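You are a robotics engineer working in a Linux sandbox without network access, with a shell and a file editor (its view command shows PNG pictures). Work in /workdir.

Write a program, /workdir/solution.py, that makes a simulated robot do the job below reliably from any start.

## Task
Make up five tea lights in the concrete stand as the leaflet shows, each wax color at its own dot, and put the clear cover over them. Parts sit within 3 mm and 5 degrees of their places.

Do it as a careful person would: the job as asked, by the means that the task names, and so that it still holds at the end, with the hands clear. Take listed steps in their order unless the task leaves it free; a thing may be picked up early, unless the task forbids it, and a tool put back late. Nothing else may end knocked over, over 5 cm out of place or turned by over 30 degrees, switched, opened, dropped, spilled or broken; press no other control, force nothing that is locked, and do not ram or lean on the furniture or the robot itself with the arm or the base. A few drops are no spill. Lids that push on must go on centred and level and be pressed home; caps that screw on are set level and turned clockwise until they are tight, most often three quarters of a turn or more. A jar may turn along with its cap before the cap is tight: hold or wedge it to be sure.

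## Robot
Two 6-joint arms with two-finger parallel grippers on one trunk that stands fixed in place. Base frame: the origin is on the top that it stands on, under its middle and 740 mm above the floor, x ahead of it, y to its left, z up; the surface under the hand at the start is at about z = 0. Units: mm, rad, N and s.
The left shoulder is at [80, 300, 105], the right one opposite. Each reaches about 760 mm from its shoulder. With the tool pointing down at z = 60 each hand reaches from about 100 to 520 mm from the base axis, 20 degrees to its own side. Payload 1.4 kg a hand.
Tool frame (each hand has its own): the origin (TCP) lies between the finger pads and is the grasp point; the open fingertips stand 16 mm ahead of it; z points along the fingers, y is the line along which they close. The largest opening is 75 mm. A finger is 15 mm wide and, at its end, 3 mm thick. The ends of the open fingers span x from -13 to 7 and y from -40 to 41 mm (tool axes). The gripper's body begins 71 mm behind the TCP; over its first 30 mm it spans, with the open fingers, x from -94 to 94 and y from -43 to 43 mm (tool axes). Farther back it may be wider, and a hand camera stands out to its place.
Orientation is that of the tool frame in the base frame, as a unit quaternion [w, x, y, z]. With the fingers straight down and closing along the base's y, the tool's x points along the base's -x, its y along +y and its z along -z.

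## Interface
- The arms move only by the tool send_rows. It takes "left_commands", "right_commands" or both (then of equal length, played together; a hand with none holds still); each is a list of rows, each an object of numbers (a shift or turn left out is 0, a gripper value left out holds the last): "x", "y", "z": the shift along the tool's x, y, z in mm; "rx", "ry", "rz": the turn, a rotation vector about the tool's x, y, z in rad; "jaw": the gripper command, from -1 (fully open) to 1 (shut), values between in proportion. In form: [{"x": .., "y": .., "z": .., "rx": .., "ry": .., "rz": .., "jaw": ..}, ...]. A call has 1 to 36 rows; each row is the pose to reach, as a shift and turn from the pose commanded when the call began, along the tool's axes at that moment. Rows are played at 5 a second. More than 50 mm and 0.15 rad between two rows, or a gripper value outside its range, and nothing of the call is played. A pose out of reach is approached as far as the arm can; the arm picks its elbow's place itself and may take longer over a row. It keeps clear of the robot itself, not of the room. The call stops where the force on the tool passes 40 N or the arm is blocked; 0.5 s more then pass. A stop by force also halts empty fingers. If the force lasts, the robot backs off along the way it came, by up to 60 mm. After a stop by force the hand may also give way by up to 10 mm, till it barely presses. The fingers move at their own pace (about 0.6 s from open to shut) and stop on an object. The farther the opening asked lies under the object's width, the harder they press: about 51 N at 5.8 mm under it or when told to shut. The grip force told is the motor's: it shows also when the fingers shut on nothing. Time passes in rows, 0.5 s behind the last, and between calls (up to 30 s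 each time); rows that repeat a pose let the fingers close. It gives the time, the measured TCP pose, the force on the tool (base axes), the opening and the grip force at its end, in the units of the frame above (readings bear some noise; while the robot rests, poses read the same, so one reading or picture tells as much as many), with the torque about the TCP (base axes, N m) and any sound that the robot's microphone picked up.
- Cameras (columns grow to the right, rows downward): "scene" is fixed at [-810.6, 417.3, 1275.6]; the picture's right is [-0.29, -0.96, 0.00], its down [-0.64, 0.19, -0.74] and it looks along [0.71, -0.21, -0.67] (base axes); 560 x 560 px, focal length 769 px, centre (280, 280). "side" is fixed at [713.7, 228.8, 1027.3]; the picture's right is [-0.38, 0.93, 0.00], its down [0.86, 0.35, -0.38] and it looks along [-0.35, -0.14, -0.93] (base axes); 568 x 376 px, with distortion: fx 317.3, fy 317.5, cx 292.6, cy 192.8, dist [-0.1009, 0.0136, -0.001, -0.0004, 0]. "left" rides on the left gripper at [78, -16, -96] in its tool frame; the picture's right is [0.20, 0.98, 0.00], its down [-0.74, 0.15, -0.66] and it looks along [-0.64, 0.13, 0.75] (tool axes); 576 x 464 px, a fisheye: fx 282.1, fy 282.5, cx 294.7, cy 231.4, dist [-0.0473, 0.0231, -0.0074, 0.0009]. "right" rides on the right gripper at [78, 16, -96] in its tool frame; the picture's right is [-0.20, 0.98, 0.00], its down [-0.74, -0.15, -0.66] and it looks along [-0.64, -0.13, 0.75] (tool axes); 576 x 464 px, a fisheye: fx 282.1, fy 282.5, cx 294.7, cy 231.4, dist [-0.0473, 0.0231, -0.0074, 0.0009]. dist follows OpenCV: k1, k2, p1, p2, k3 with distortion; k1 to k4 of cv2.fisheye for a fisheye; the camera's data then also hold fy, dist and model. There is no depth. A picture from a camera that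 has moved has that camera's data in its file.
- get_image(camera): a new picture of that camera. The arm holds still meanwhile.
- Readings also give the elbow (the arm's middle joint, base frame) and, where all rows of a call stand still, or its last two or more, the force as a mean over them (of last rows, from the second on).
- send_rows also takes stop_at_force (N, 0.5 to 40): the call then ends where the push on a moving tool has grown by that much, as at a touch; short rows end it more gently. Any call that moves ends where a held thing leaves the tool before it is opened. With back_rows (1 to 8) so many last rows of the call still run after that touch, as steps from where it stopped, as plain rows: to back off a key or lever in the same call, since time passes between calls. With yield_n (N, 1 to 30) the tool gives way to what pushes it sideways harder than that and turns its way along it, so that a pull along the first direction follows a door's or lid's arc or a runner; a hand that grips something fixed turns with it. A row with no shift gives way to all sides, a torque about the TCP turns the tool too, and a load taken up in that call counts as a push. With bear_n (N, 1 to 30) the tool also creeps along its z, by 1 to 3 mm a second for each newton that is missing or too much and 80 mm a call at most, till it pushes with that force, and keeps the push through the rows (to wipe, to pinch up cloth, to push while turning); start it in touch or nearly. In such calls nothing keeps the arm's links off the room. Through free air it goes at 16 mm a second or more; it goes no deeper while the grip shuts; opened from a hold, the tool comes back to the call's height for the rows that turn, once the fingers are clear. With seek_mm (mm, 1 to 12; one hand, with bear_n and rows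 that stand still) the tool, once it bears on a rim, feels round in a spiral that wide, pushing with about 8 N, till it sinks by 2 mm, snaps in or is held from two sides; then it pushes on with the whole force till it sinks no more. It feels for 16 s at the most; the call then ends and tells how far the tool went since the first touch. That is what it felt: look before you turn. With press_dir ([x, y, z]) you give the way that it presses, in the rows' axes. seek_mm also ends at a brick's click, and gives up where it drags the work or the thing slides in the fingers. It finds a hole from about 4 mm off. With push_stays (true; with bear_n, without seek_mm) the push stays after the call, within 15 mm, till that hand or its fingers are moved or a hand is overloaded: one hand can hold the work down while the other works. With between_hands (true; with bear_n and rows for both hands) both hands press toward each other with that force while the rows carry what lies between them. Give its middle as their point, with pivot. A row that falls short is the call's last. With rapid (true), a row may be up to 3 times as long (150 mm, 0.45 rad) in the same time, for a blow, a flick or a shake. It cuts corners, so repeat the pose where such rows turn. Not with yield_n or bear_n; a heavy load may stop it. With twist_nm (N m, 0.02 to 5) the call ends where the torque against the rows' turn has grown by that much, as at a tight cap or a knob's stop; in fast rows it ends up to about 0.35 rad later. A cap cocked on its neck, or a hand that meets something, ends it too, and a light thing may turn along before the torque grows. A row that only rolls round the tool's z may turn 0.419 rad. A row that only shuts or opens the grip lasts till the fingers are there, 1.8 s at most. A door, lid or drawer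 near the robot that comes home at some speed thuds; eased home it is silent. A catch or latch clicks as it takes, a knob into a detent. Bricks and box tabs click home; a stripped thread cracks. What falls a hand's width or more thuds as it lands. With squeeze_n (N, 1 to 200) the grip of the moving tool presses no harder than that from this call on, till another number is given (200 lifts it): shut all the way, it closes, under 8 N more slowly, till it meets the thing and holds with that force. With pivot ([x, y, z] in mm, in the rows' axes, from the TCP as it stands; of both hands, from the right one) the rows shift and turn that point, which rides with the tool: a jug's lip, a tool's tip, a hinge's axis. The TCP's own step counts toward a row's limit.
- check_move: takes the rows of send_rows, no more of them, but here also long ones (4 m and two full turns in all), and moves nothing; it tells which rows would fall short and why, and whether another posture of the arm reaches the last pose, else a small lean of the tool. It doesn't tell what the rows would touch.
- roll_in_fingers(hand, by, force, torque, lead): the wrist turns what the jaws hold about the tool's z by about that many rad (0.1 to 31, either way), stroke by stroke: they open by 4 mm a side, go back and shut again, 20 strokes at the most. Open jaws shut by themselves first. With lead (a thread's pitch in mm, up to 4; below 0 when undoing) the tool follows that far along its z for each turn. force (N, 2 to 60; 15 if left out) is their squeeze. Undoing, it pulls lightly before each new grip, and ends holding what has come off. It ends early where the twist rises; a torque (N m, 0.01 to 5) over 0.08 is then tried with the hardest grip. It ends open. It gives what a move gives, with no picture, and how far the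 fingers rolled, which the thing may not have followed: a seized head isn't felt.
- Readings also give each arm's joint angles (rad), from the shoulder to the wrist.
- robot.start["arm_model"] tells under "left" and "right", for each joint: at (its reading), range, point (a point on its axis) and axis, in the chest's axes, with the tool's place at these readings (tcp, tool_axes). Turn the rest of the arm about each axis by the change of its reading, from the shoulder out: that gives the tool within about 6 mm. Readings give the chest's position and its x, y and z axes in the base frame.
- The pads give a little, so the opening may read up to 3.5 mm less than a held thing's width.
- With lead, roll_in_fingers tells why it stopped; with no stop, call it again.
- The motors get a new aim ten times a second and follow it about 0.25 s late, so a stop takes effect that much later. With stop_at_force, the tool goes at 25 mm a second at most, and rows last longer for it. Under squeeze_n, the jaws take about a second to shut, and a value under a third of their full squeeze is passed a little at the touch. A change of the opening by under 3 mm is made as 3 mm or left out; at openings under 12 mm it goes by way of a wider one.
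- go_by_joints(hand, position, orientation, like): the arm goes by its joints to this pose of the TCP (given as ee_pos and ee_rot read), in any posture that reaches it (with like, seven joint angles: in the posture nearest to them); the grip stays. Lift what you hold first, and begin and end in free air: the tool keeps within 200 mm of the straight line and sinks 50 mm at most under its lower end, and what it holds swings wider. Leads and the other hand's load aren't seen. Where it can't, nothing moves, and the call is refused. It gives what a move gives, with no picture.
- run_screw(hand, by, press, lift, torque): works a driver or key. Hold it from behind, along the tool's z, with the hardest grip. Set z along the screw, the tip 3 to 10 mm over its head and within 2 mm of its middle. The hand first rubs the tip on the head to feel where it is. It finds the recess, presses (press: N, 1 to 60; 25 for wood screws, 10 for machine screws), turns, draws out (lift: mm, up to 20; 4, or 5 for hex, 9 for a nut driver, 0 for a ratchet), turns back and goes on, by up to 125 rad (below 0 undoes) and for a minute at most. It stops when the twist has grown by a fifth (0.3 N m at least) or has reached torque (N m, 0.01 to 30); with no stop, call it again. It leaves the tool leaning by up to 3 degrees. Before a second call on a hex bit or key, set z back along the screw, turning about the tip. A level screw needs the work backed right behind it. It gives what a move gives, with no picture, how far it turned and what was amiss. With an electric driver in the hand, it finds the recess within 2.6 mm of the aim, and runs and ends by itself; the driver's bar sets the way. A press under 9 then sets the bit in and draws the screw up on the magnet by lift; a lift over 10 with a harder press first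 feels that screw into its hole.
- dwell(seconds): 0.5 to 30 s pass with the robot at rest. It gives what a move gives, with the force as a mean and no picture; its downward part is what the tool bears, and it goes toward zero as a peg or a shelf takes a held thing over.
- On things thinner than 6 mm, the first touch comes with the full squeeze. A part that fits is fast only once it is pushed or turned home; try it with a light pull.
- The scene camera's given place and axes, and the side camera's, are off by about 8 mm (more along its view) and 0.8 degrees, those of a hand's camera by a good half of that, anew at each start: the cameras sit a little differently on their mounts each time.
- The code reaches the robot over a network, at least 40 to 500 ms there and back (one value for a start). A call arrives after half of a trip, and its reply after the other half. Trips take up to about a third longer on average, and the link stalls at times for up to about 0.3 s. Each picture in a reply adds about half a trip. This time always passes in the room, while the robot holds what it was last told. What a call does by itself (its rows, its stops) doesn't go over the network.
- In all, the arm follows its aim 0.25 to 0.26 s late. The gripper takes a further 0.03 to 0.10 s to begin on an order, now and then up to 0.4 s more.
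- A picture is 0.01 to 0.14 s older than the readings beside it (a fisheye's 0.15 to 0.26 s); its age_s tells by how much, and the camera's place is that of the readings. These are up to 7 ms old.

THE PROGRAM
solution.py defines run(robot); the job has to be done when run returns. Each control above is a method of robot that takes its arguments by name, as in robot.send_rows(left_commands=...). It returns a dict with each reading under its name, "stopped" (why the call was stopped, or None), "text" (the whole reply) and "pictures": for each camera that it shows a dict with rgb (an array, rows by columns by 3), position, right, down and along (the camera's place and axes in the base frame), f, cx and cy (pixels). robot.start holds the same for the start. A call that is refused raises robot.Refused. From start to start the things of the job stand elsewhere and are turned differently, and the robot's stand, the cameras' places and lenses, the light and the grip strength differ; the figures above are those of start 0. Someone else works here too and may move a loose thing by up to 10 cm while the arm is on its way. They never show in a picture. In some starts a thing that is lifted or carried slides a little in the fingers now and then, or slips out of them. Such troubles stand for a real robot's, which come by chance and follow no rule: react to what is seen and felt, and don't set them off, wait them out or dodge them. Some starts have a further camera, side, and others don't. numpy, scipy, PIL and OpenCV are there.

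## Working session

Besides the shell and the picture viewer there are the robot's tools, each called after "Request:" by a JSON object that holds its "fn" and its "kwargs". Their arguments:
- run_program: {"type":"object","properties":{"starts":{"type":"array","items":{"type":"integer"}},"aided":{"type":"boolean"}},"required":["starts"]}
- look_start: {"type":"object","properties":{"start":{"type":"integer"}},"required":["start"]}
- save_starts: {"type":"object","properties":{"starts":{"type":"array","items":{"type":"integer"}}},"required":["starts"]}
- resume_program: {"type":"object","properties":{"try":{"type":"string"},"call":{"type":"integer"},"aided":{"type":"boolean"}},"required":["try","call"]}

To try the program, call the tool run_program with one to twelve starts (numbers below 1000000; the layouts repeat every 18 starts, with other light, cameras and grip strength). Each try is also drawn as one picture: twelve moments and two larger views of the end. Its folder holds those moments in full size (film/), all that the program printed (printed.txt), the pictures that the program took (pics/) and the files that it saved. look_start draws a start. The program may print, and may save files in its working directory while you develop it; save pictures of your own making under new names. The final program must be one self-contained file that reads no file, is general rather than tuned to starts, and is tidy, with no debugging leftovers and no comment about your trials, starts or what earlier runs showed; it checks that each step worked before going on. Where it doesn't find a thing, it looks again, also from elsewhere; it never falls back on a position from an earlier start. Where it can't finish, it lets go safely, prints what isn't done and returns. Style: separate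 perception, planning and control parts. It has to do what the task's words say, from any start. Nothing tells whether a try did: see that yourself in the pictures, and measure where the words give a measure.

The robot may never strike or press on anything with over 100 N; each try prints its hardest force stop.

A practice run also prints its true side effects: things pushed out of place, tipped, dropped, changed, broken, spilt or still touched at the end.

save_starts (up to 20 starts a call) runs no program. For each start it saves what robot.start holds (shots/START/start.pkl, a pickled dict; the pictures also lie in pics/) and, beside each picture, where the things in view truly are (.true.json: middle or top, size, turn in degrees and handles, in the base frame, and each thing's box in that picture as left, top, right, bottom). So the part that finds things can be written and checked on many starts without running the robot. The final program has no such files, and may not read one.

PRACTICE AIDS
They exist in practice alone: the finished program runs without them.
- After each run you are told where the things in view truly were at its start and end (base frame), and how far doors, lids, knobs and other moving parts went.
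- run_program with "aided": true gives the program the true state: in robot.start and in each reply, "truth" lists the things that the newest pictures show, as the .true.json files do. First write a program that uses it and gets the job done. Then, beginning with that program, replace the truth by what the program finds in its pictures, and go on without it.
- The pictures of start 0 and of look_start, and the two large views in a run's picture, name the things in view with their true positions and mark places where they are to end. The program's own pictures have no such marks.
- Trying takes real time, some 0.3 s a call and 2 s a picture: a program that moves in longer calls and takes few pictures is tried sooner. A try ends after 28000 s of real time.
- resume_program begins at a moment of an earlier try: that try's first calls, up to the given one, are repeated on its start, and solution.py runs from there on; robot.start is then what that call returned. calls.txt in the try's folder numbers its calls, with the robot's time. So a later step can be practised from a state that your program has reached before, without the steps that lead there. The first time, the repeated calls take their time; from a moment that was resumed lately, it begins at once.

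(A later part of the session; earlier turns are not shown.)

```bash
cd /workdir && ls && ls bak && wc -l src/*.py && cat src/s8_hand.py
```

```text
ba0.py
ba1.py
bak
base.py
boxpose.py
build.py
calib0.py
crop.py
ds.py
exp
fake.py
fingerfit.py
kin0.py
lay.py
layouts.pkl
leaf0.py
lg.py
mont.py
pics
plotlay.py
rect.py
runs
shots
solution.py
src
start0
tmp
c10
c11
c12
c13
c14
c15
c16
c17
c17pre
c18
c5
c6
c7
c8
c9
src_ctx3
   322 src/s1_geometry.py
   171 src/s2_pictures.py
   222 src/s3_edges.py
   174 src/s3_find.py
   189 src/s4_estimate.py
   397 src/s5_scene.py
    46 src/s5_sight.py
   200 src/s6_planning.py
   225 src/s6_transfers.py
   149 src/s7_control.py
   339 src/s8_hand.py
   145 src/s9_job.py
  2579 total
from s7_control import *  # dev
# ======================================================================================
# Control, part 2: one hand's skills, each checked by its camera
# ======================================================================================

TRAVEL_HEIGHT = 50.0  # nothing on the table stands this tall
SQUEEZE = {"cup": 8.0, "wick": 8.0, "wax": 8.0, "cover": 14.0}
HELD_OPENING = {"cup": (1.5, 8.0), "wick": (0.6, 3.5), "wax": (33.0, 37.5), "cover": (54.0, 60.0)}
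OFF_CENTRE = {"cup": 2.8, "wick": 5.0, "wax": 2.8}  # the most in a pocket; a wick is still drawn home by its wax

PART_VIEWS = [(0.0, 0.0, 0.0), (-12.0, -15.0, 8.0), (-12.0, 15.0, 8.0)]  # shifts of the hand: ahead, to its left, up
COVER_VIEWS = [(-175.0, 65.0, 170.0), (-175.0, -65.0, 170.0),
               (-155.0, 80.0, 150.0), (-155.0, -80.0, 150.0)]  # the camera's places, from the cover


class Hand:
    """Takes an arm to places, and picks and puts parts with it."""

    def __init__(self, robot, name, scene):
        self.robot, self.name, self.scene = robot, name, scene
        self.arm = Arm(robot, name, scene.estimate)
        self.load = None
        self.parked = False

    @property
    def held(self):
        """The pose of the load's foot in the tool frame."""
        return self.scene.estimate.seat(self.name) @ self.load.seen

    @property
    def foot(self):
        """The pose of the load's foot."""
        return self.arm.tool @ self.held

    @property
    def emptied(self):
        """Whether the load has left the fingers: they are shut, or press on nothing."""
        return self.load is not None and (self.arm.opening < 0.6 or not self.arm.gripping)

    def carrying(self, pose):
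        """The tool pose that has the load's foot at a pose."""
        return pose @ self.held.inverse()

    def space(self, opening=None):
        load = load_spheres(self.load.kind, self.held) if self.load else None
        return Space(self.scene, self.name, self.arm.opening if opening is None else opening, load)

    # ---- moving

    def go(self, pose, opening=None):
        space = self.space(opening)
        way = route(space, self.arm.tool, leant(space, pose))
        if way is None:
            raise Setback(f"the {self.name} arm has no clear way")
        self.parked = False
        self.arm.travel(way, opening)

    def park(self):
        if not self.parked:
            self.go(rest_pose(self.scene.leaflet, self.name))
            self.parked = True

    def withdraw(self):
        """Draws the fingers back, or their load straight up, above all things. Near its base the arm edges out."""
        space, start = self.space(), self.arm.tool
        height = TRAVEL_HEIGHT + 3.0 - (self.foot.p if self.load else start([0.0, 0.0, FINGERTIP]))[2]
        angle, out = bearing(self.name, start.p)
        way = (UP if self.load else retreat(start)) + np.clip((125.0 - out) / 50.0, 0.0, 0.3) * heading(angle)
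        if height > 4.0:
            rises = np.linspace(0.0, height, int(height / 13.0) + 2)[1:]
            self.arm.travel([leant(space, start.shifted(rise * way)) for rise in rises])

    # ---- looking

    def shoot(self):
        """Takes a picture, and another after a rest if the arm has moved since it was last read."""
        for _ in range(3):
            picture = self.robot.get_image(camera=self.name)["pictures"][self.name]
            if norm((self.arm.reading @ self.scene.estimate.mounts[self.name]).p - picture["position"]) < 2.6:
                break
            print("swinging")  # dev
            self.arm.grip(None, rows=4)
        return self.scene.shot(self.name, picture, self.arm.opening)

    def look(self):
        """Takes a picture into the map. Returns the things that it shows at their places."""
        if self.emptied:
            raise Setback(f"the {self.load.kind} isn't in the fingers")
        shot = self.shoot()
        if self.load:
            self.load.follow(shot.view, self.scene.estimate.seat(self.name))
            self.load.hide(shot.view)
        return {thing for thing, verdict in self.scene.observe(shot).items() if verdict == FOUND}

    def sight(self, thing, trust=False):
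        """Looks for a thing at its place; the stand may show by the parts in it. With `trust`, a poor view will do."""
        marks = {thing, *(part for part in self.scene.seated if not part.faint)} if thing.kind == "stand" else {thing}
        hold = self.load and self.load.seen
        if not (marks & self.look() or marks & self.look() or trust):
            thing.misses = GONE
        if thing.misses >= GONE:
            raise Setback(f"the {thing.kind} isn't seen where it was")
        if self.load and self.load.seen is not hold:
            raise Setback(f"the {self.load.kind} has slid in the fingers")

    def line_up(self, thing, goal, within, sideways=True):
        """Corrects the hand till its camera shows it at goal(), a pose that goes by the thing."""
        for attempt in range(5):
            if not self.arm.glide(leant(self.space(), goal()), sideways or attempt > 0):
                raise Setback(f"the {self.name} hand met something on its way down")
            self.sight(thing, trust=thing.kind != "stand")
            if norm((self.arm.tool.p - goal().p) * [1.0, 1.0, 0.6]) < within * (1.0 + 0.2 * attempt):
                return

    # ---- picking

    def approach(self, thing, hold):
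        """Brings the open fingers round a part on the table, or in the stand."""
        mark = thing.stand or thing
        tips = hold([0.0, 0.0, FINGERTIP])[2] - abs(hold.R[2, 1]) * OPEN_FOR[thing.kind] / 2

        def above(distance):
            return backed_off(hold.shifted(thing.place), distance)

        self.go(above(TRAVEL_HEIGHT - tips), OPEN_FOR[thing.kind])
        self.sight(mark, trust=len(thing.tried) > 2)
        self.line_up(mark, lambda: above(HEIGHT[thing.kind] + 5.0 - tips), 2.0)
        self.line_up(mark, lambda: above(0.0), 1.2, sideways=False)

    def close_on(self, kind):
        """Shuts the fingers on a part. Returns whether they hold it; if not, they open again."""
        self.arm.grip(0.0, SQUEEZE[kind], rows=6)
        least, most = HELD_OPENING[kind]
        holds_well = least < self.arm.opening < most
        if not holds_well:
            self.arm.grip(OPEN_FOR[kind])
        return holds_well

    def grasp(self, thing):
        if not self.close_on(thing.kind):
            thing.misses = GONE
            raise Setback(f"the fingers didn't close on the {thing.kind}")

    def take_up(self, thing, pose):
        self.scene.take(thing)
        self.load = Load(thing.kind, self.scene.estimate.camera(self.name).pose.inverse() @ pose)
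        self.withdraw()
        self.look()

    def pick(self, thing, hold):
        """Takes a round part from the table and lifts it."""
        if abs(hold.R[2, 1]) > 0.1:
            return self.pick_far(thing, hold)
        self.approach(thing, hold)
        self.grasp(thing)
        self.scene.estimate.loosen(thing, 2.0)
        self.sight(thing, trust=len(thing.tried) > 2)
        self.take_up(thing, on_table(*thing.place[:2]))

    def pick_far(self, cup, hold):
        """Tips a cup toward the robot with one finger on its rim, till its wall lies between the pads, and lifts it."""
        self.approach(cup, hold)
        start, pull = hold.shifted(cup.place), tipping_pull(hold)
        self.scene.estimate.loosen(cup, 6.0)
        self.arm.travel([start.shifted(share * pull - TIPPING_DIP * UP) for share in (0.0, 1.0)], pace=0.04)
        self.grasp(cup)
        foot = [-2.0, np.sign(hold.R[2, 1]) * WALL, FINGERTIP - 7.0 + HEIGHT["cup"]]
        self.take_up(cup, self.arm.tool @ Pose(foot, tool_axes(0.0)))
        self.load.seen = self.load.fit(self.shoot().view, self.scene.estimate.seat(self.name), 6.0, 4.0).pose

    def measure_cover(self, cover, yaw):
        """Looks at the cover from beyond its corners, where its edges show; at best facing along it at a yaw."""
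        scene, shots, sightings = self.scene, [], 0
        scene.estimate.loosen(cover, 2.0)
        for angle, eye in itertools.product((yaw, yaw + np.pi), COVER_VIEWS):
            if sightings == 2 or cover.misses >= GONE or len(shots) == len(COVER_VIEWS):
                break
            tool = Pose(turn(2, angle) @ eye, tool_axes(angle)) @ Pose(-scene.estimate.seat(self.name).p)
            with suppress(Setback):
                self.go(tool.shifted(cover.place), FULL_OPENING)
                self.arm.glide(self.arm.tool)
                shots.append(self.shoot())
                sightings += scene.observe(shots[-1])[cover] == FOUND
        if not sightings or cover.misses >= GONE:
            cover.misses, scene.clues = GONE, shots
            raise Setback("the cover isn't seen where it was")

    def centre_over(self, cover, above):
        """Brings the open fingers to a pose, given in the cover's frame, over the very middle of its top."""
        self.go(cover.pose @ Pose(6.0 * UP) @ above)
        for _ in range(3):
            self.arm.glide(leant(self.space(), cover.pose @ above))
            expected = cover.place
            if self.scene.track_top(self.shoot(), cover) and norm(cover.place - expected) < 2.5:
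                return
        if len(cover.tried) <= 2:
            cover.misses = GONE
            raise Setback("the cover isn't seen where it was")

    def pick_cover(self, cover, hold):
        """Takes the cover by its long walls and lifts it."""
        relative = on_table(0.0, 0.0, -cover.pose.yaw) @ hold
        self.measure_cover(cover, facing(hold))
        self.centre_over(cover, Pose(24.0 * UP) @ relative)
        if not self.arm.glide(cover.pose @ relative):
            raise Setback(f"the {self.name} hand met something on its way down")
        self.grasp(cover)
        tool = self.arm.tool
        middle = cover.place + tool.R[:, 1] * ((at_height(tool.p, 0.0) - cover.place) @ tool.R[:, 1])
        self.take_up(cover, on_table(*middle[:2], cover.pose.yaw + wrap(facing(tool) - cover.pose.yaw, np.pi)))

    # ---- putting

    def release(self, opening):
        self.arm.grip(opening)
        self.load = None

    def put_down(self, pose):
        """Stands the load on the table."""
        thing = self.scene.carried
        self.go(self.carrying(pose.shifted(TRAVEL_HEIGHT * UP)))
        self.look()
        if self.scene.room(pose.p) < RADIUS.get(thing.kind, OUTLINE[1]):
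            raise Setback(f"the spot for the {thing.kind} is taken")
        self.arm.glide(self.carrying(pose.shifted(8.0 * UP)))
        self.arm.glide(self.carrying(pose.shifted(0.5 * UP)), sideways=False)
        self.release(OPEN_FOR[thing.kind])
        self.scene.put(pose)
        self.withdraw()
        self.look()

    def lowest(self):
        """How low the load's foot is taken in the stand. Fingers round a wax blank don't fit into its cup."""
        kind, tips = self.load.kind, self.arm.tool(FINGER)[:, 2].min() - self.foot.p[2]
        return max(RELEASE_HEIGHT[kind], FLOOR + HEIGHT["cup"] + 2.0 - tips if kind == "wax" else 0.0)

    def put_in(self, pocket, yaw):
        """Lowers a round load into a pocket of the stand."""
        scene, kind, stand = self.scene, self.load.kind, self.scene.stand

        def over(height):
            return self.carrying(Pose(scene.pocket(pocket) + height * UP, turn(2, yaw)))

        self.go(over(CARRY_HEIGHT[kind]))
        self.sight(stand)
        self.line_up(stand, lambda: over(AIM_HEIGHT[kind]), 0.8)
        self.line_up(stand, lambda: over(self.lowest()), 0.7 if kind == "wick" else 2.0, sideways=False)

    def put_cover(self, yaw):
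        """Hooks one corner of the cover over the stand's block, draws it snug and lets the cover down level."""
        stand, spare = self.scene.stand, 1.0 + 2.0 * self.load.attempts

        def over(height, along=0.0, across=0.0, tilt=0.0):
            frame = on_table(*stand.place[:2], yaw + wrap(stand.pose.yaw - yaw, np.pi))
            return self.carrying(frame @ Pose((along, across, height), turn(0, -tilt)))

        self.go(over(CARRY_HEIGHT["cover"]))
        self.sight(stand)
        self.line_up(stand, lambda: over(CARRY_HEIGHT["cover"] - 4.0), 1.5)
        self.line_up(stand, lambda: over(AIM_HEIGHT["cover"], 2.5, 2.5, 0.07), 1.0)
        self.arm.push(over(13.0, spare, 3.0, 0.07), sideways=False)
        self.arm.push(over(12.5, -spare - 1.5, -3.0, 0.07))
        self.look()
        self.arm.push(over(LEDGE - 1.5, -spare, -2.0))
        self.look()
        if self.foot.p[2] > LEDGE + 3.0:
            raise Setback("the cover doesn't go right down")

    def dropped_into(self, pocket):
        """Whether the load has left the fingers right over a pocket."""
        self.arm.grip(None)
        over = self.scene.one("stand") and norm((self.foot.p - self.scene.middle(pocket))[:2]) < 12.0
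        return over and self.emptied

    def sees_seated(self, part, pocket):
        """Whether the camera shows a round part seated in its pocket, from above it or from either side behind."""
        start = self.arm.tool
        for shift in PART_VIEWS:
            if any(shift):
                with suppress(Setback):
                    self.go(start.shifted(turn(2, facing(start)) @ shift), FULL_OPENING)
                    self.arm.glide(self.arm.tool)
            seen = part in self.look() and self.scene.one("stand")
            if seen and norm((part.place - self.scene.middle(pocket))[:2]) < OFF_CENTRE[part.kind]:
                return True
        return False

    def feels_seated(self, cover):
        """Whether the fingertips meet the cover's top at the height that it has when it is right down."""
        axes, tip, top = self.arm.tool.R, np.array([-1.0, 0.0, FINGERTIP]), LEDGE + HEIGHT["cover"]

        def tips_at(height):
            return leant(self.space(), Pose(at_height(cover.place, height) - axes @ tip, axes))

        self.go(tips_at(top + 20.0))
        self.arm.grip(30.0)
        self.arm.glide(tips_at(top + 14.0))
        self.look()
        self.arm.push(tips_at(top - 7.0), sideways=False)
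        felt = self.arm.tool(tip)[2]
        self.arm.travel([tips_at(top + 20.0)])
        print(f"felt {felt:.1f}")  # dev
        cover.misses = GONE if felt < top - 4.5 else 0
        return felt < top + 3.0 and not cover.misses

    def retake(self, part, hold):
        """Shuts the fingers on a part in the stand. Returns whether they hold it, or it isn't there."""
        if part.kind == "cover" and part.misses:
            return True
        self.approach(part, hold)
        return self.close_on(part.kind) or part.misses >= GONE

    def leave(self, pocket, may_retake):
        """Lets go of the load in its place. Returns whether it sits well; if not, it may be taken out again."""
        load, thing = self.load, self.scene.carried
        hold = self.arm.tool.shifted((self.lowest() + 1.0 - SEAT_HEIGHT[load.kind]) * UP - self.foot.p)
        self.release(RELEASE_TO[load.kind])
        part = self.scene.seat(pocket)
        self.withdraw()
        if self.feels_seated(part) if pocket == ON_TOP else self.sees_seated(part, pocket):
            return True
        print(f"The {part.kind} doesn't seem to sit well in its place.")
        if may_retake:
            if self.retake(part, hold):
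                self.load = load
                self.scene.unseat(pocket, thing)
            self.withdraw()
            self.look()
        return False

    def recover(self):
        """After a setback: lets go of what hasn't been lifted, gives up a load that is lost, and gets clear."""
        self.arm.grip(None)
        if self.emptied:
            self.scene.lose(self.foot)
            self.load = None
        elif not self.load and self.arm.gripping:
            self.arm.grip(min(self.arm.opening + 12.0, FULL_OPENING))
        self.withdraw()
```

```bash
cd /workdir && cat src/s6_transfers.py && cat src/s9_job.py
```

```text
from s6_planning import *  # dev
# ======================================================================================
# Planning, part 2: how to take hold of a part and where to put it
# ======================================================================================

# A cup is pinched by its wall, as it would buckle if it were squeezed across.
WALL = 19.3
OPEN_FOR = {"cup": 17.0, "wick": 20.0, "wax": 50.0, "cover": FULL_OPENING}
RELEASE_TO = {"cup": 13.0, "wick": 13.0, "wax": 43.0, "cover": 72.0}
BITE = {"cup": 9.0, "wick": 7.0, "wax": 7.0, "cover": 20.0}  # how far below a part's top the fingertips go
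DEEP_BITE = {"cup": 11.0, "wick": 11.0, "wax": 12.0}  # the same, where it goes down on the table again
RELEASE_HEIGHT = {"cup": 12.5, "wick": 12.8, "wax": 22.0, "cover": LEDGE}  # of a part's foot, in the stand
AIM_HEIGHT = {"cup": 23.0, "wick": 24.0, "wax": 47.0, "cover": 26.0}  # where it is lined up
CARRY_HEIGHT = {"cup": 42.0, "wick": 48.0, "wax": 54.0, "cover": 52.0}  # where it comes in over the stand
TIPPING_DIP = 9.0  # how far the hand sinks as it tips a cup that is too far for an upright hold
YAWS = np.radians(np.arange(0.0, 360.0, 12.0))
PITCHES = np.radians(np.r_[-30.0, -25.0, -20.0, np.arange(-15.0, 50.0, 3.0)])
NO_WAY = 1000.0


@dataclass
class Transfer:
    """One hand takes a part at `hold`, the TCP's pose from the part's foot."""
    hand: str
    hold: Pose
    cost: float
    spot: np.ndarray = None  # a place on the table, if the part can't go straight into the stand


def holds(kind, hand, bite, yaws=YAWS, along=0.0):
    """TCP poses relative to a part's foot, for each pitch and yaw."""
    pitch, yaw = grid(PITCHES, yaws).reshape(-1, 2).T
    axes = tool_axes(yaw, pitch)
    middle = np.stack([-2.0 + 4.0 * np.clip(pitch / 0.5, -1.0, 1.0), 0.0 * pitch, FINGERTIP - 0.4 + 0.0 * pitch], -1)
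    if kind == "cup":
        middle[:, 1] = -WALL if hand == "left" else WALL
        along = -2.0 * (1.0 - pitch[:, None] / 0.37)
    return Pose((HEIGHT[kind] - bite) * UP + along * heading(yaw) - (axes @ middle[..., None])[..., 0], axes)


def far_holds(toward):
    """TCP poses that reach farthest: one finger over a cup's near rim, the other outside under it."""
    choices = grid(np.radians(np.arange(30.0, 67.0, 2.0)), toward + np.linspace(-0.3, 0.3, 7), [-1.0, 1.0])
    pitch, yaw, roll = choices.reshape(-1, 3).T
    axes = tool_axes(yaw, pitch) @ turn(2, roll * np.pi / 2)
    lower_tip = np.stack([-1.5 + 0.0 * roll, -np.sign(axes[:, 2, 1]) * OPEN_FOR["cup"] / 2, FINGERTIP + 0.0 * roll], -1)
    return Pose(7.0 * UP - (WALL + 2.5) * heading(yaw) - (axes @ lower_tip[..., None])[..., 0], axes)


def tipping_pull(hold):
    """The level pull on a cup's rim that tips it till its wall lies between the pads of a far hold."""
    slope = np.arcsin(np.abs(hold.R[..., 2, 1:2]))
    return -HEIGHT["cup"] * np.sin(slope - 0.35) * unit(hold.R[..., 2] * [1.0, 1.0, 0.0])


def turned(hold, yaws):
    return Pose(turn(2, yaws) @ hold.p, turn(2, yaws) @ hold.R)


def retreat(poses):
    """The way that open fingers come and go: halfway between along them and straight up."""
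    return unit(UP - poses.R[..., 2])


def backed_off(poses, distance):
    return poses.shifted(distance * retreat(poses))


def load_spheres(kind, pose):
    """Spheres that cover a part with its foot at `pose` in the tool frame."""
    if kind == "cover":
        centres, radius = grid(np.linspace(-112.0, 112.0, 12), [-15.0, 15.0], [15.0, 28.0]).reshape(-1, 3), 17.0
    elif kind == "wick":
        centres, radius = np.vstack([circle(3.0 * UP, 4.0, BRIGHT, 4).points, 12.0 * UP]), 4.0
    else:
        centres, radius = circle(HEIGHT[kind] / 2 * UP, RADIUS[kind] - 10.0, BRIGHT, 6).points, 12.0
    return pose(centres), np.full(len(centres), radius)


def pose_costs(space, stages, least_gap=1.5):
    """How awkward a move through the stages is, for each entry of the batches."""
    gaps = np.min([space.gaps(poses) for poses in stages], 0)
    q = np.array([space.angles(poses) for poses in stages])
    margins = np.min([space.margins(poses) for poses in stages], 0)
    strain = np.maximum(0.1 - margins, 0.0) * 8.0 + np.maximum(0.7 - q[..., 2], 0.0).max(0) * 3.0
    return np.where(gaps > least_gap, 0.3 * np.maximum(7.0 - gaps, 0.0) + strain + 0.1 * np.abs(q[0, :, 5]), NO_WAY)


def table_costs(scene, hand, thing, place, hold):
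    """Costs of having the open fingers round a part that stands at a place on the table."""
    space = Space(scene, hand, OPEN_FOR[thing.kind], without=[thing], ahead=True)
    return pose_costs(space, [backed_off(hold.shifted(place), distance) for distance in (0.0, 15.0, 32.0)])


def repeat_costs(hand, thing, hold):
    """Costs of holds that are like those that have failed."""
    unlike = [((hold.R - failed.R) ** 2).sum((1, 2)) for name, failed in thing.tried if name == hand]
    return sum(1.0 + 4.0 * np.exp(-2.0 * difference) for difference in unlike)


def eye_height(scene, hand, poses):
    return (poses.p + poses.R @ scene.estimate.seat(hand).p)[:, 2]


def take_costs(scene, hand, thing, place, hold):
    """Costs of taking a part from the table. A low camera sees it badly, and a finger that leans back jams in a cup."""
    failures = repeat_costs(hand, thing, hold) if norm(place - thing.place) < 1.0 else 0.0
    dimness = 0.4 * np.maximum(52.0 - eye_height(scene, hand, hold), 0.0)
    jamming = 7.0 * (thing.kind == "cup") * (hold.R[:, 2, 0] > 0.28)
    return table_costs(scene, hand, thing, place, hold) + dimness + jamming + failures


def far_costs(scene, hand, cup, hold):
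    """Costs of taking a cup by far holds. The hand ends nearer, and so low that things stand taller beside it."""
    space = Space(scene, hand, OPEN_FOR["cup"], without=[cup], ahead=True)
    space.cylinders[:, 2] += TIPPING_DIP
    crowding = np.minimum(pose_costs(space, [hold.shifted(cup.place + tipping_pull(hold))]), 4.0)
    return take_costs(scene, hand, cup, cup.place, hold) + crowding + 6.0 * (1.0 + hold.R[:, 2, 2])


def blindness(scene, hand, poses):
    """How little of the stand the hand's camera sees past its fingers and their load, at each TCP pose."""
    marks = scene.stand.pose(grid(np.linspace(-120.0, 120.0, 11), [-24.0, 24.0], [HEIGHT["stand"]]).reshape(-1, 3))
    local = scene.estimate.seat(hand).local((marks - poses.p[:, None]) @ poses.R)
    view = scene.busy_view[hand]
    shown = (view.colours(view.camera.pixels(local), view.clear) > 0) * np.minimum(130.0 / norm(local), 1.0) ** 2
    return np.maximum(1.0 - shown.sum(1) / 8.0, 0.0)


def pocket_costs(scene, hand, kind, pocket, hold):
    space = Space(scene, hand, RELEASE_TO[kind], without=scene.stacks[pocket], ahead=True)
    heights = (RELEASE_HEIGHT[kind], AIM_HEIGHT[kind], max(AIM_HEIGHT[kind], 36.0))
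    stages = [hold.shifted(scene.pocket(pocket) + height * UP) for height in heights]
    return pose_costs(space, stages) + 3.0 * blindness(scene, hand, stages[1])


def cover_costs(scene, hand, hold):
    space = Space(scene, hand, FULL_OPENING, without=scene.of_kind("cover"), ahead=True)
    heights = (LEDGE, CARRY_HEIGHT["cover"] - 4.0)
    return pose_costs(space, [hold.shifted(scene.stand.place + height * UP) for height in heights])


def join(hand, hold, take, put, pitch_cost, spot=None):
    """The cheapest transfer, given the costs of taking and of putting by pitch and yaw."""
    take, put = take.reshape(len(PITCHES), -1), put.reshape(len(PITCHES), -1)
    costs = take.min(1) + put.min(1) + pitch_cost * np.abs(PITCHES + 0.05)
    best = costs.argmin()
    return Transfer(hand, hold[best * take.shape[1] + take[best].argmin()], costs[best], spot)


def cheapest(transfers):
    return min(transfers, key=lambda transfer: transfer.cost)


def free_spots(scene, thing, hands):
    """Free places on the table in easy reach of the hands, well apart, the best first."""
    spots = np.reshape([place for place in scene.bare_places() if norm(place - thing.place) > 40.0], (-1, 3))
    room = np.array([scene.room(spot, thing) for spot in spots])
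    stretch = np.max([np.abs(norm(spots - ARM_BASE[hand]) - 350.0) for hand in hands], 0)
    costs = np.maximum(65.0 - room, 0.0) * 4.0 + np.maximum(stretch - 50.0, 0.0) * 1.5 + 0.1 * norm(spots - thing.place)
    chosen = []
    for index in np.argsort(costs):
        if room[index] > RADIUS[thing.kind] + 15.0 and all(norm(spots[index] - spot) > 40.0 for spot in chosen):
            chosen.append(spots[index])
    return chosen


def plan_transfer(scene, thing, pocket):
    """The best way to bring a round part to a pocket: straight, or first to a spot on the table."""
    kind = thing.kind
    hold, deep = ({hand: holds(kind, hand, bite[kind]) for hand in HANDS} for bite in (BITE, DEEP_BITE))
    puts = {hand: pocket_costs(scene, hand, kind, pocket, hold[hand]) for hand in HANDS}

    def straight(hand, place):
        return join(hand, hold[hand], take_costs(scene, hand, thing, place, hold[hand]), puts[hand], 8.0)

    best = cheapest([straight(hand, thing.place) for hand in HANDS])
    putter = min(HANDS, key=lambda hand: join(hand, hold[hand], 0.0 * puts[hand], puts[hand], 8.0).cost)
    for hand in HANDS if best.cost > 5.0 else ():
        take = take_costs(scene, hand, thing, thing.place, deep[hand])
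        far = far_holds(bearing(hand, thing.place)[0])
        stretch = far_costs(scene, hand, thing, far) if kind == "cup" else [NO_WAY]
        for spot in free_spots(scene, thing, {hand, putter})[:4] if min(*take, *stretch) < NO_WAY else []:
            put = table_costs(scene, hand, thing, spot, deep[hand])
            first = cheapest([join(hand, deep[hand], take, put, 1.0, spot),
                              Transfer(hand, far[np.argmin(stretch)], np.min(stretch) + 2.0, spot)])
            first.cost += 2.5 + straight(putter, spot).cost
            best = cheapest([best, first])
    return best if best.cost < NO_WAY else None


def plan_cover(scene, cover):
    """The best way to bring the cover over the stand, held as near its middle as can be."""
    ends, transfers = np.array([0.0, np.pi]), []
    for hand, along in itertools.product(HANDS, (0.0, -12.0, 12.0, -25.0, 25.0, -45.0, 45.0)):
        space = Space(scene, hand, FULL_OPENING, without=[cover], ahead=True)
        hold, fitted = (holds("cover", hand, BITE["cover"], thing.pose.yaw + ends, along)
                        for thing in (cover, scene.stand))
        take = pose_costs(space, [hold.shifted(cover.place + rise * UP) for rise in (0.0, 8.0)])
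        take += repeat_costs(hand, cover, hold) + 0.06 * abs(along)
        take += 0.3 * np.maximum(100.0 - eye_height(scene, hand, hold), 0.0)
        transfers.append(join(hand, hold, take, cover_costs(scene, hand, fitted), 3.0))
    best = cheapest(transfers)
    return best if best.cost < NO_WAY else None


def plan_put(scene, hand, hold, pocket):
    """The best yaw for the carried part in its pocket, or for the cover on the stand; None if there is none."""
    if pocket == ON_TOP:
        yaws = scene.stand.pose.yaw + np.array([0.0, np.pi])
        costs = cover_costs(scene, hand, turned(hold, yaws))
    else:
        yaws, costs = YAWS, pocket_costs(scene, hand, scene.carried.kind, pocket, turned(hold, YAWS))
    return yaws[costs.argmin()] if costs.min() < NO_WAY else None


def plan_set_down(scene, hand, hold, spot=None):
    """A pose on the table for the carried part: at a spot, else at another free one or where it came from."""
    thing = scene.carried
    spots = [] if thing.kind == "cover" else [spot] * (spot is not None) + free_spots(scene, thing, [hand])[:12]
    for place in spots:
        costs = table_costs(scene, hand, thing, place, turned(hold, YAWS))
        if costs.min() < NO_WAY and scene.room(place) > RADIUS[thing.kind] + 10.0:
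            return on_table(*place[:2], YAWS[costs.argmin()])
    return thing.pose
from s8_hand import *  # dev
# ======================================================================================
# The job
# ======================================================================================

PATIENCE = 12  # setbacks that each stage of the job may have
RETAKES = 2  # how often a part that sits badly is taken out of the stand again


class Job:
    def __init__(self, robot):
        start = robot.start
        estimate = Estimate({hand: read_pose(start, hand) for hand in HANDS},
                            {hand: Camera(start["pictures"][hand]) for hand in HANDS})
        self.scene = Scene(start, estimate)
        self.hands = {hand: Hand(robot, hand, self.scene) for hand in HANDS}
        self.tries = Counter()
        self.unsure = set()  # kinds and pockets of the parts that were left in the stand but not seen to sit well

    def hand(self, name):
        """A hand to work with, with the other one out of its way."""
        self.hands[other(name)].park()
        return self.hands[name]

    def survey(self, interest, count):
        """Looks over the cells of interest with the cameras of the hands."""
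        shots = []
        for name, poses in viewpoints(self.scene, HANDS, interest * self.scene.table, count).items():
            for pose in poses:
                hand = self.hands[name]
                try:
                    self.hand(name).go(pose, None if hand.load else FULL_OPENING)
                except Setback:
                    continue
                shots.append(hand.shoot())
                if hand.load:
                    hand.load.hide(shots[-1].view)
        self.scene.survey(shots)

    def find(self, kinds):
        """Searches for what the map lacks of some kinds: where it was missed, then all over the table."""
        scene = self.scene
        for near, count in ((140.0, 4), (200.0, 6), (None, 22), (None, 12), (None, 12)):
            lacking = [kind for kind in kinds if scene.lacking(kind) > 0]
            missed = [thing for thing in scene.things if thing.kind in lacking and thing.misses >= GONE]
            if lacking and near is None:
                self.survey(0.4**scene.looks, count)
            elif missed:
                self.survey(np.any([norm(CELLS - thing.place) < near for thing in missed], 0) * 1.0, count)

    def fetch(self, kind):
        """Picks up the next part of a kind. Returns the hand, and the spot where it has to change its hold."""
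        scene = self.scene
        self.find(["stand", kind])
        stand = scene.one("stand")
        choices = [(thing, pocket) for thing in scene.of_kind(kind) if stand for pocket in scene.pockets_for(thing)]
        if not choices:
            raise Setback(f"the next {kind} or its place isn't found")
        thing, pocket = min(choices, key=lambda pair: (self.tries[pair[0]] // 2, norm(pair[0].place - stand.place)))
        self.tries[thing] += 1
        transfer = plan_cover(scene, thing) if kind == "cover" else plan_transfer(scene, thing, pocket)
        if transfer is None:
            self.survey((norm(CELLS - thing.place) < 80.0) * 1.0, 2)
            raise Setback(f"a {kind} is out of reach")
        hand = self.hand(transfer.hand)
        thing.tried.append((transfer.hand, transfer.hold))
        (hand.pick_cover if kind == "cover" else hand.pick)(thing, transfer.hold)
        return hand, transfer.spot

    def deliver(self, hand):
        """Puts a hand's load in its place. It stays in the hand if it can't get there or doesn't sit well."""
        scene, kind = self.scene, hand.load.kind
        hand.load.attempts += 1
        self.find(["stand"])
        for pocket in scene.pockets_for(scene.carried) if scene.one("stand") else []:
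            yaw = plan_put(scene, hand.name, hand.held.inverse(), pocket)
            if yaw is not None:
                self.hand(hand.name)
                try:
                    hand.put_cover(yaw) if pocket == ON_TOP else hand.put_in(pocket, yaw)
                except Setback:
                    if not hand.dropped_into(pocket):
                        raise
                    print(f"The {kind} has slipped out over its place.")
                self.tries[kind, pocket] += 1
                self.unsure.add((kind, pocket))
                if hand.leave(pocket, self.tries[kind, pocket] <= RETAKES) or hand.load:
                    self.unsure.remove((kind, pocket))
                return

    def set_down(self, hand, spot=None):
        self.hand(hand.name).put_down(plan_set_down(self.scene, hand.name, hand.held.inverse(), spot))

    def advance(self, kind):
        """Moves one part of a kind on: into its place, or to where it can be taken better."""
        hand, spot = next((hand for hand in self.hands.values() if hand.load), None), None
        if hand is None:
            hand, spot = self.fetch(kind)
        if spot is None and hand.load.attempts < 3:
            self.deliver(hand)
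        if hand.load:
            self.set_down(hand, spot)

    def persist(self, step, done, patience):
        """Repeats a step till something is done, recovering from setbacks. Returns whether it got done."""
        setbacks, upset = 0, False
        for _ in range(4 * patience):
            try:
                for hand in self.hands.values() if upset else ():
                    hand.recover()
                upset = False
                if done() or setbacks > patience:
                    break
                step()
            except Setback as setback:
                print(f"Setback: {setback}.")
                setbacks, upset = setbacks + 1, True
        return done()

    def at_rest(self):
        return all(hand.parked and not hand.load for hand in self.hands.values())

    def clear_hands(self):
        for hand in sorted(self.hands.values(), key=lambda hand: (not hand.load, hand.parked)):
            if hand.load:
                self.set_down(hand)
            hand.park()

    def run(self):
        scene = self.scene
        self.find(list(HEIGHT))
        for kind in (*LAYERS, "cover"):
            if not self.persist(lambda: self.advance(kind), lambda: not scene.pockets_without(kind), PATIENCE):
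                break
        if not self.persist(self.clear_hands, self.at_rest, 3):
            print("Not done: the hands aren't back at rest.")
        for kind in (*LAYERS, "cover"):
            if scene.pockets_without(kind):
                print(f"Not done: {len(scene.pockets_without(kind))} x {kind} isn't in place.")
        for kind, pocket in self.unsure:
            print(f"Not confirmed: the {kind} at place {pocket} of the stand.")


def run(robot):
    Job(robot).run()
```

```bash
cd /workdir && cat tmp/ed.py && cat exp/far.py | head -80 && cat exp/dev.py
```

```text
def sub(f,a,b):
    f='/workdir/src/'+[n for n in __import__('os').listdir('/workdir/src') if n.startswith(f) and n.endswith('.py')][0]
    t=open(f).read(); assert t.count(a)==1,(f,a,t.count(a)); open(f,'w').write(t.replace(a,b))
import random
def far_run(self):
    scene = self.scene; self.find(list(HEIGHT)); rng = random.Random(int(self.robot_start[0] * 10))
    def reach(c): return min(bearing(h, c.place)[1] for h in HANDS)
    cups = [c for c in scene.of_kind('cup') if 520 < reach(c) < 715]
    cups.sort(key=lambda c: abs(reach(c) - 650))
    variants = [(30, 9), (30, 4.5), (30, 1), (40, 9), (40, 6), (40, 3), (48, 9), (48, 6)]
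    n = 0
    for cup in cups:
        home = cup.place.copy(); name = min(HANDS, key=lambda h: bearing(h, cup.place)[1]); out = []
        while n < 24:
            if n % 8 == 0: rng.shuffle(variants)
            pitch, dip = variants[n % 8]; n += 1
            far = far_holds(bearing(name, cup.place)[0]); costs = far_costs(scene, name, cup, far)
            costs = costs + 20 * np.maximum(pitch - 0.5 - np.degrees(np.arccos(-far.R[:, 2, 2])), 0)
            if costs.min() > 500: break
            hold = far[costs.argmin()]; hand = self.hand(name); arm = hand.arm
            try:
                hand.approach(cup, hold); place = cup.place.copy()
                start, pull = hold.shifted(cup.place), tipping_pull(hold); T0 = arm.tool
                scene.estimate.loosen(cup, 6.0)
                arm.travel([start.shifted(share * pull - dip * UP) for share in (0.0, 1.0)], pace=0.04); T1 = arm.tool
                ok = hand.close_on('cup'); T2 = arm.tool; op = arm.opening
                res = f'{np.degrees(np.arccos(-hold.R[2, 2])):.0f}/{dip} z{T1.p[2]:.0f} {T2.p[2] - T1.p[2]:+.0f} o{op:.1f}'
                if ok:
                    arm.travel([T2.shifted(30 * UP)]); arm.grip(None)
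                    foot = [-2.0, np.sign(hold.R[2, 1]) * WALL, FINGERTIP - 7.0 + HEIGHT["cup"]]
                    load = Load('cup', scene.estimate.camera(name).pose.inverse() @ arm.tool @ Pose(foot, tool_axes(0.0)))
                    f = load.fit(hand.shoot().view, scene.estimate.seat(name), 6.0, 4.0); H = scene.estimate.seat(name) @ f.pose
                    res += f' d{FINGERTIP + HEIGHT["cup"] - H.p[2]:.0f} x{H.p[0]:.0f} t{np.degrees(np.arccos(min(1, -H.R[2, 2]))):.0f} s{f.support:.1f}'
                    back = T2.shifted(np.clip(home - place, -5, 5) + 2 * UP)
                    arm.travel([back.shifted(8 * UP)]); arm.glide(back); arm.grip(17.0)
                    arm.travel([arm.tool.shifted(-12 * arm.tool.R[:, 2] + 4 * UP)], pace=0.1)
                else: res += ' MISS'
                hand.withdraw(); scene.estimate.loosen(cup, 8.0); cup.misses = 0
                print(f'r{reach(cup):.0f}', res)
                if cup not in hand.look() | hand.look():
                    self.survey((norm(CELLS - cup.place) < 60.0) * 1.0, 2)
                    if cup not in scene.of_kind('cup'): print('lost'); break
            except Setback as e:
                print(e); hand.recover(); self.survey((norm(CELLS - cup.place) < 60.0) * 1.0, 2)
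                if cup not in scene.of_kind('cup'): print('lost'); break
_init0 = Job.__init__
def _init1(self, robot): _init0(self, robot); self.robot_start = robot.start['left_ee_pos']
Job.__init__, Job.run = _init1, far_run
import pickle, time, sys, traceback, os
class Recorder:
    """dev only: records replies (without pixels), the call stack and the program's beliefs"""
    def __init__(s, robot): s._r = robot; s.start = robot.start; s.Refused = robot.Refused; s.log = []; s.job = None
    def __getattr__(s, name):
        f = getattr(s._r, name)
        def call(**k):
            stack = []; fr = sys._getframe(1)
            while fr and fr.f_code.co_name != 'run': stack.append(fr.f_code.co_name); fr = fr.f_back
            if s.log and s.job: s.log[-1]['after'] = belief(s.job)
            t = time.time(); r = f(**k)
            slim = {n: v for n, v in r.items() if n not in ('pictures', 'text')}
            slim['pictures'] = {c: {n: v for n, v in p.items() if n != 'rgb'} for c, p in r.get('pictures', {}).items()}
            s.log.append(dict(name=name, args=k, reply=slim, tag='/'.join(stack[::-1]), t=t, dt=time.time() - t, cpu=time.process_time(), text=r.get('text', '') if r.get('stopped') else '')); return r
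        return call
    def save(s): pickle.dump((s.start, s.log), open('rec.pkl', 'wb'))
def belief(job):
    sc = job.scene; e = sc.estimate; P = lambda T: (T.p, T.R)
    return dict(tool={h: P(e.tool(h)) for h in HANDS}, cam={h: P(e.camera(h).pose) for h in HANDS}, filled=list(sc.filled), leaflet=P(sc.leaflet),
                things=[(t.kind, list(HUES)[t.votes.argmax()] if t.kind == 'wax' else None, np.r_[t.place[:2], t.pose.yaw], t.hits, t.misses) for t in sc.things],
                seated=[(t.kind, P(t.pose), e.mean[t.state].copy(), t.hits, t.misses) for t in sc.seated], doubt={h: job.hands[h].arm.doubt for h in HANDS},
                load=next(((h.load.kind, P(h.load.seen)) for h in job.hands.values() if h.load), None), opening={h: job.hands[h].arm.opening for h in HANDS})
_run, _init = run, Job.__init__
def run(robot):
    robot = Recorder(robot)
    def init(job, r): _init(job, r); robot.job = job
    Job.__init__ = init
    import builtins; globals()['print'] = lambda *a, **k: builtins.print(f'#{len(robot.log)}', *a, **k)
    t = time.time()
    try: _run(robot)
    except Exception: traceback.print_exc(limit=-4, file=sys.stdout)
    finally:
        if robot.log and robot.job: robot.log[-1]['after'] = belief(robot.job)
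        robot.save(); import resource
        print(f'[{len(robot.log)} calls {time.time() - t:.0f}s cpu {time.process_time():.0f}s {resource.getrusage(0).ru_maxrss >> 10}MB {os.uname().nodename[:6]}]')
```

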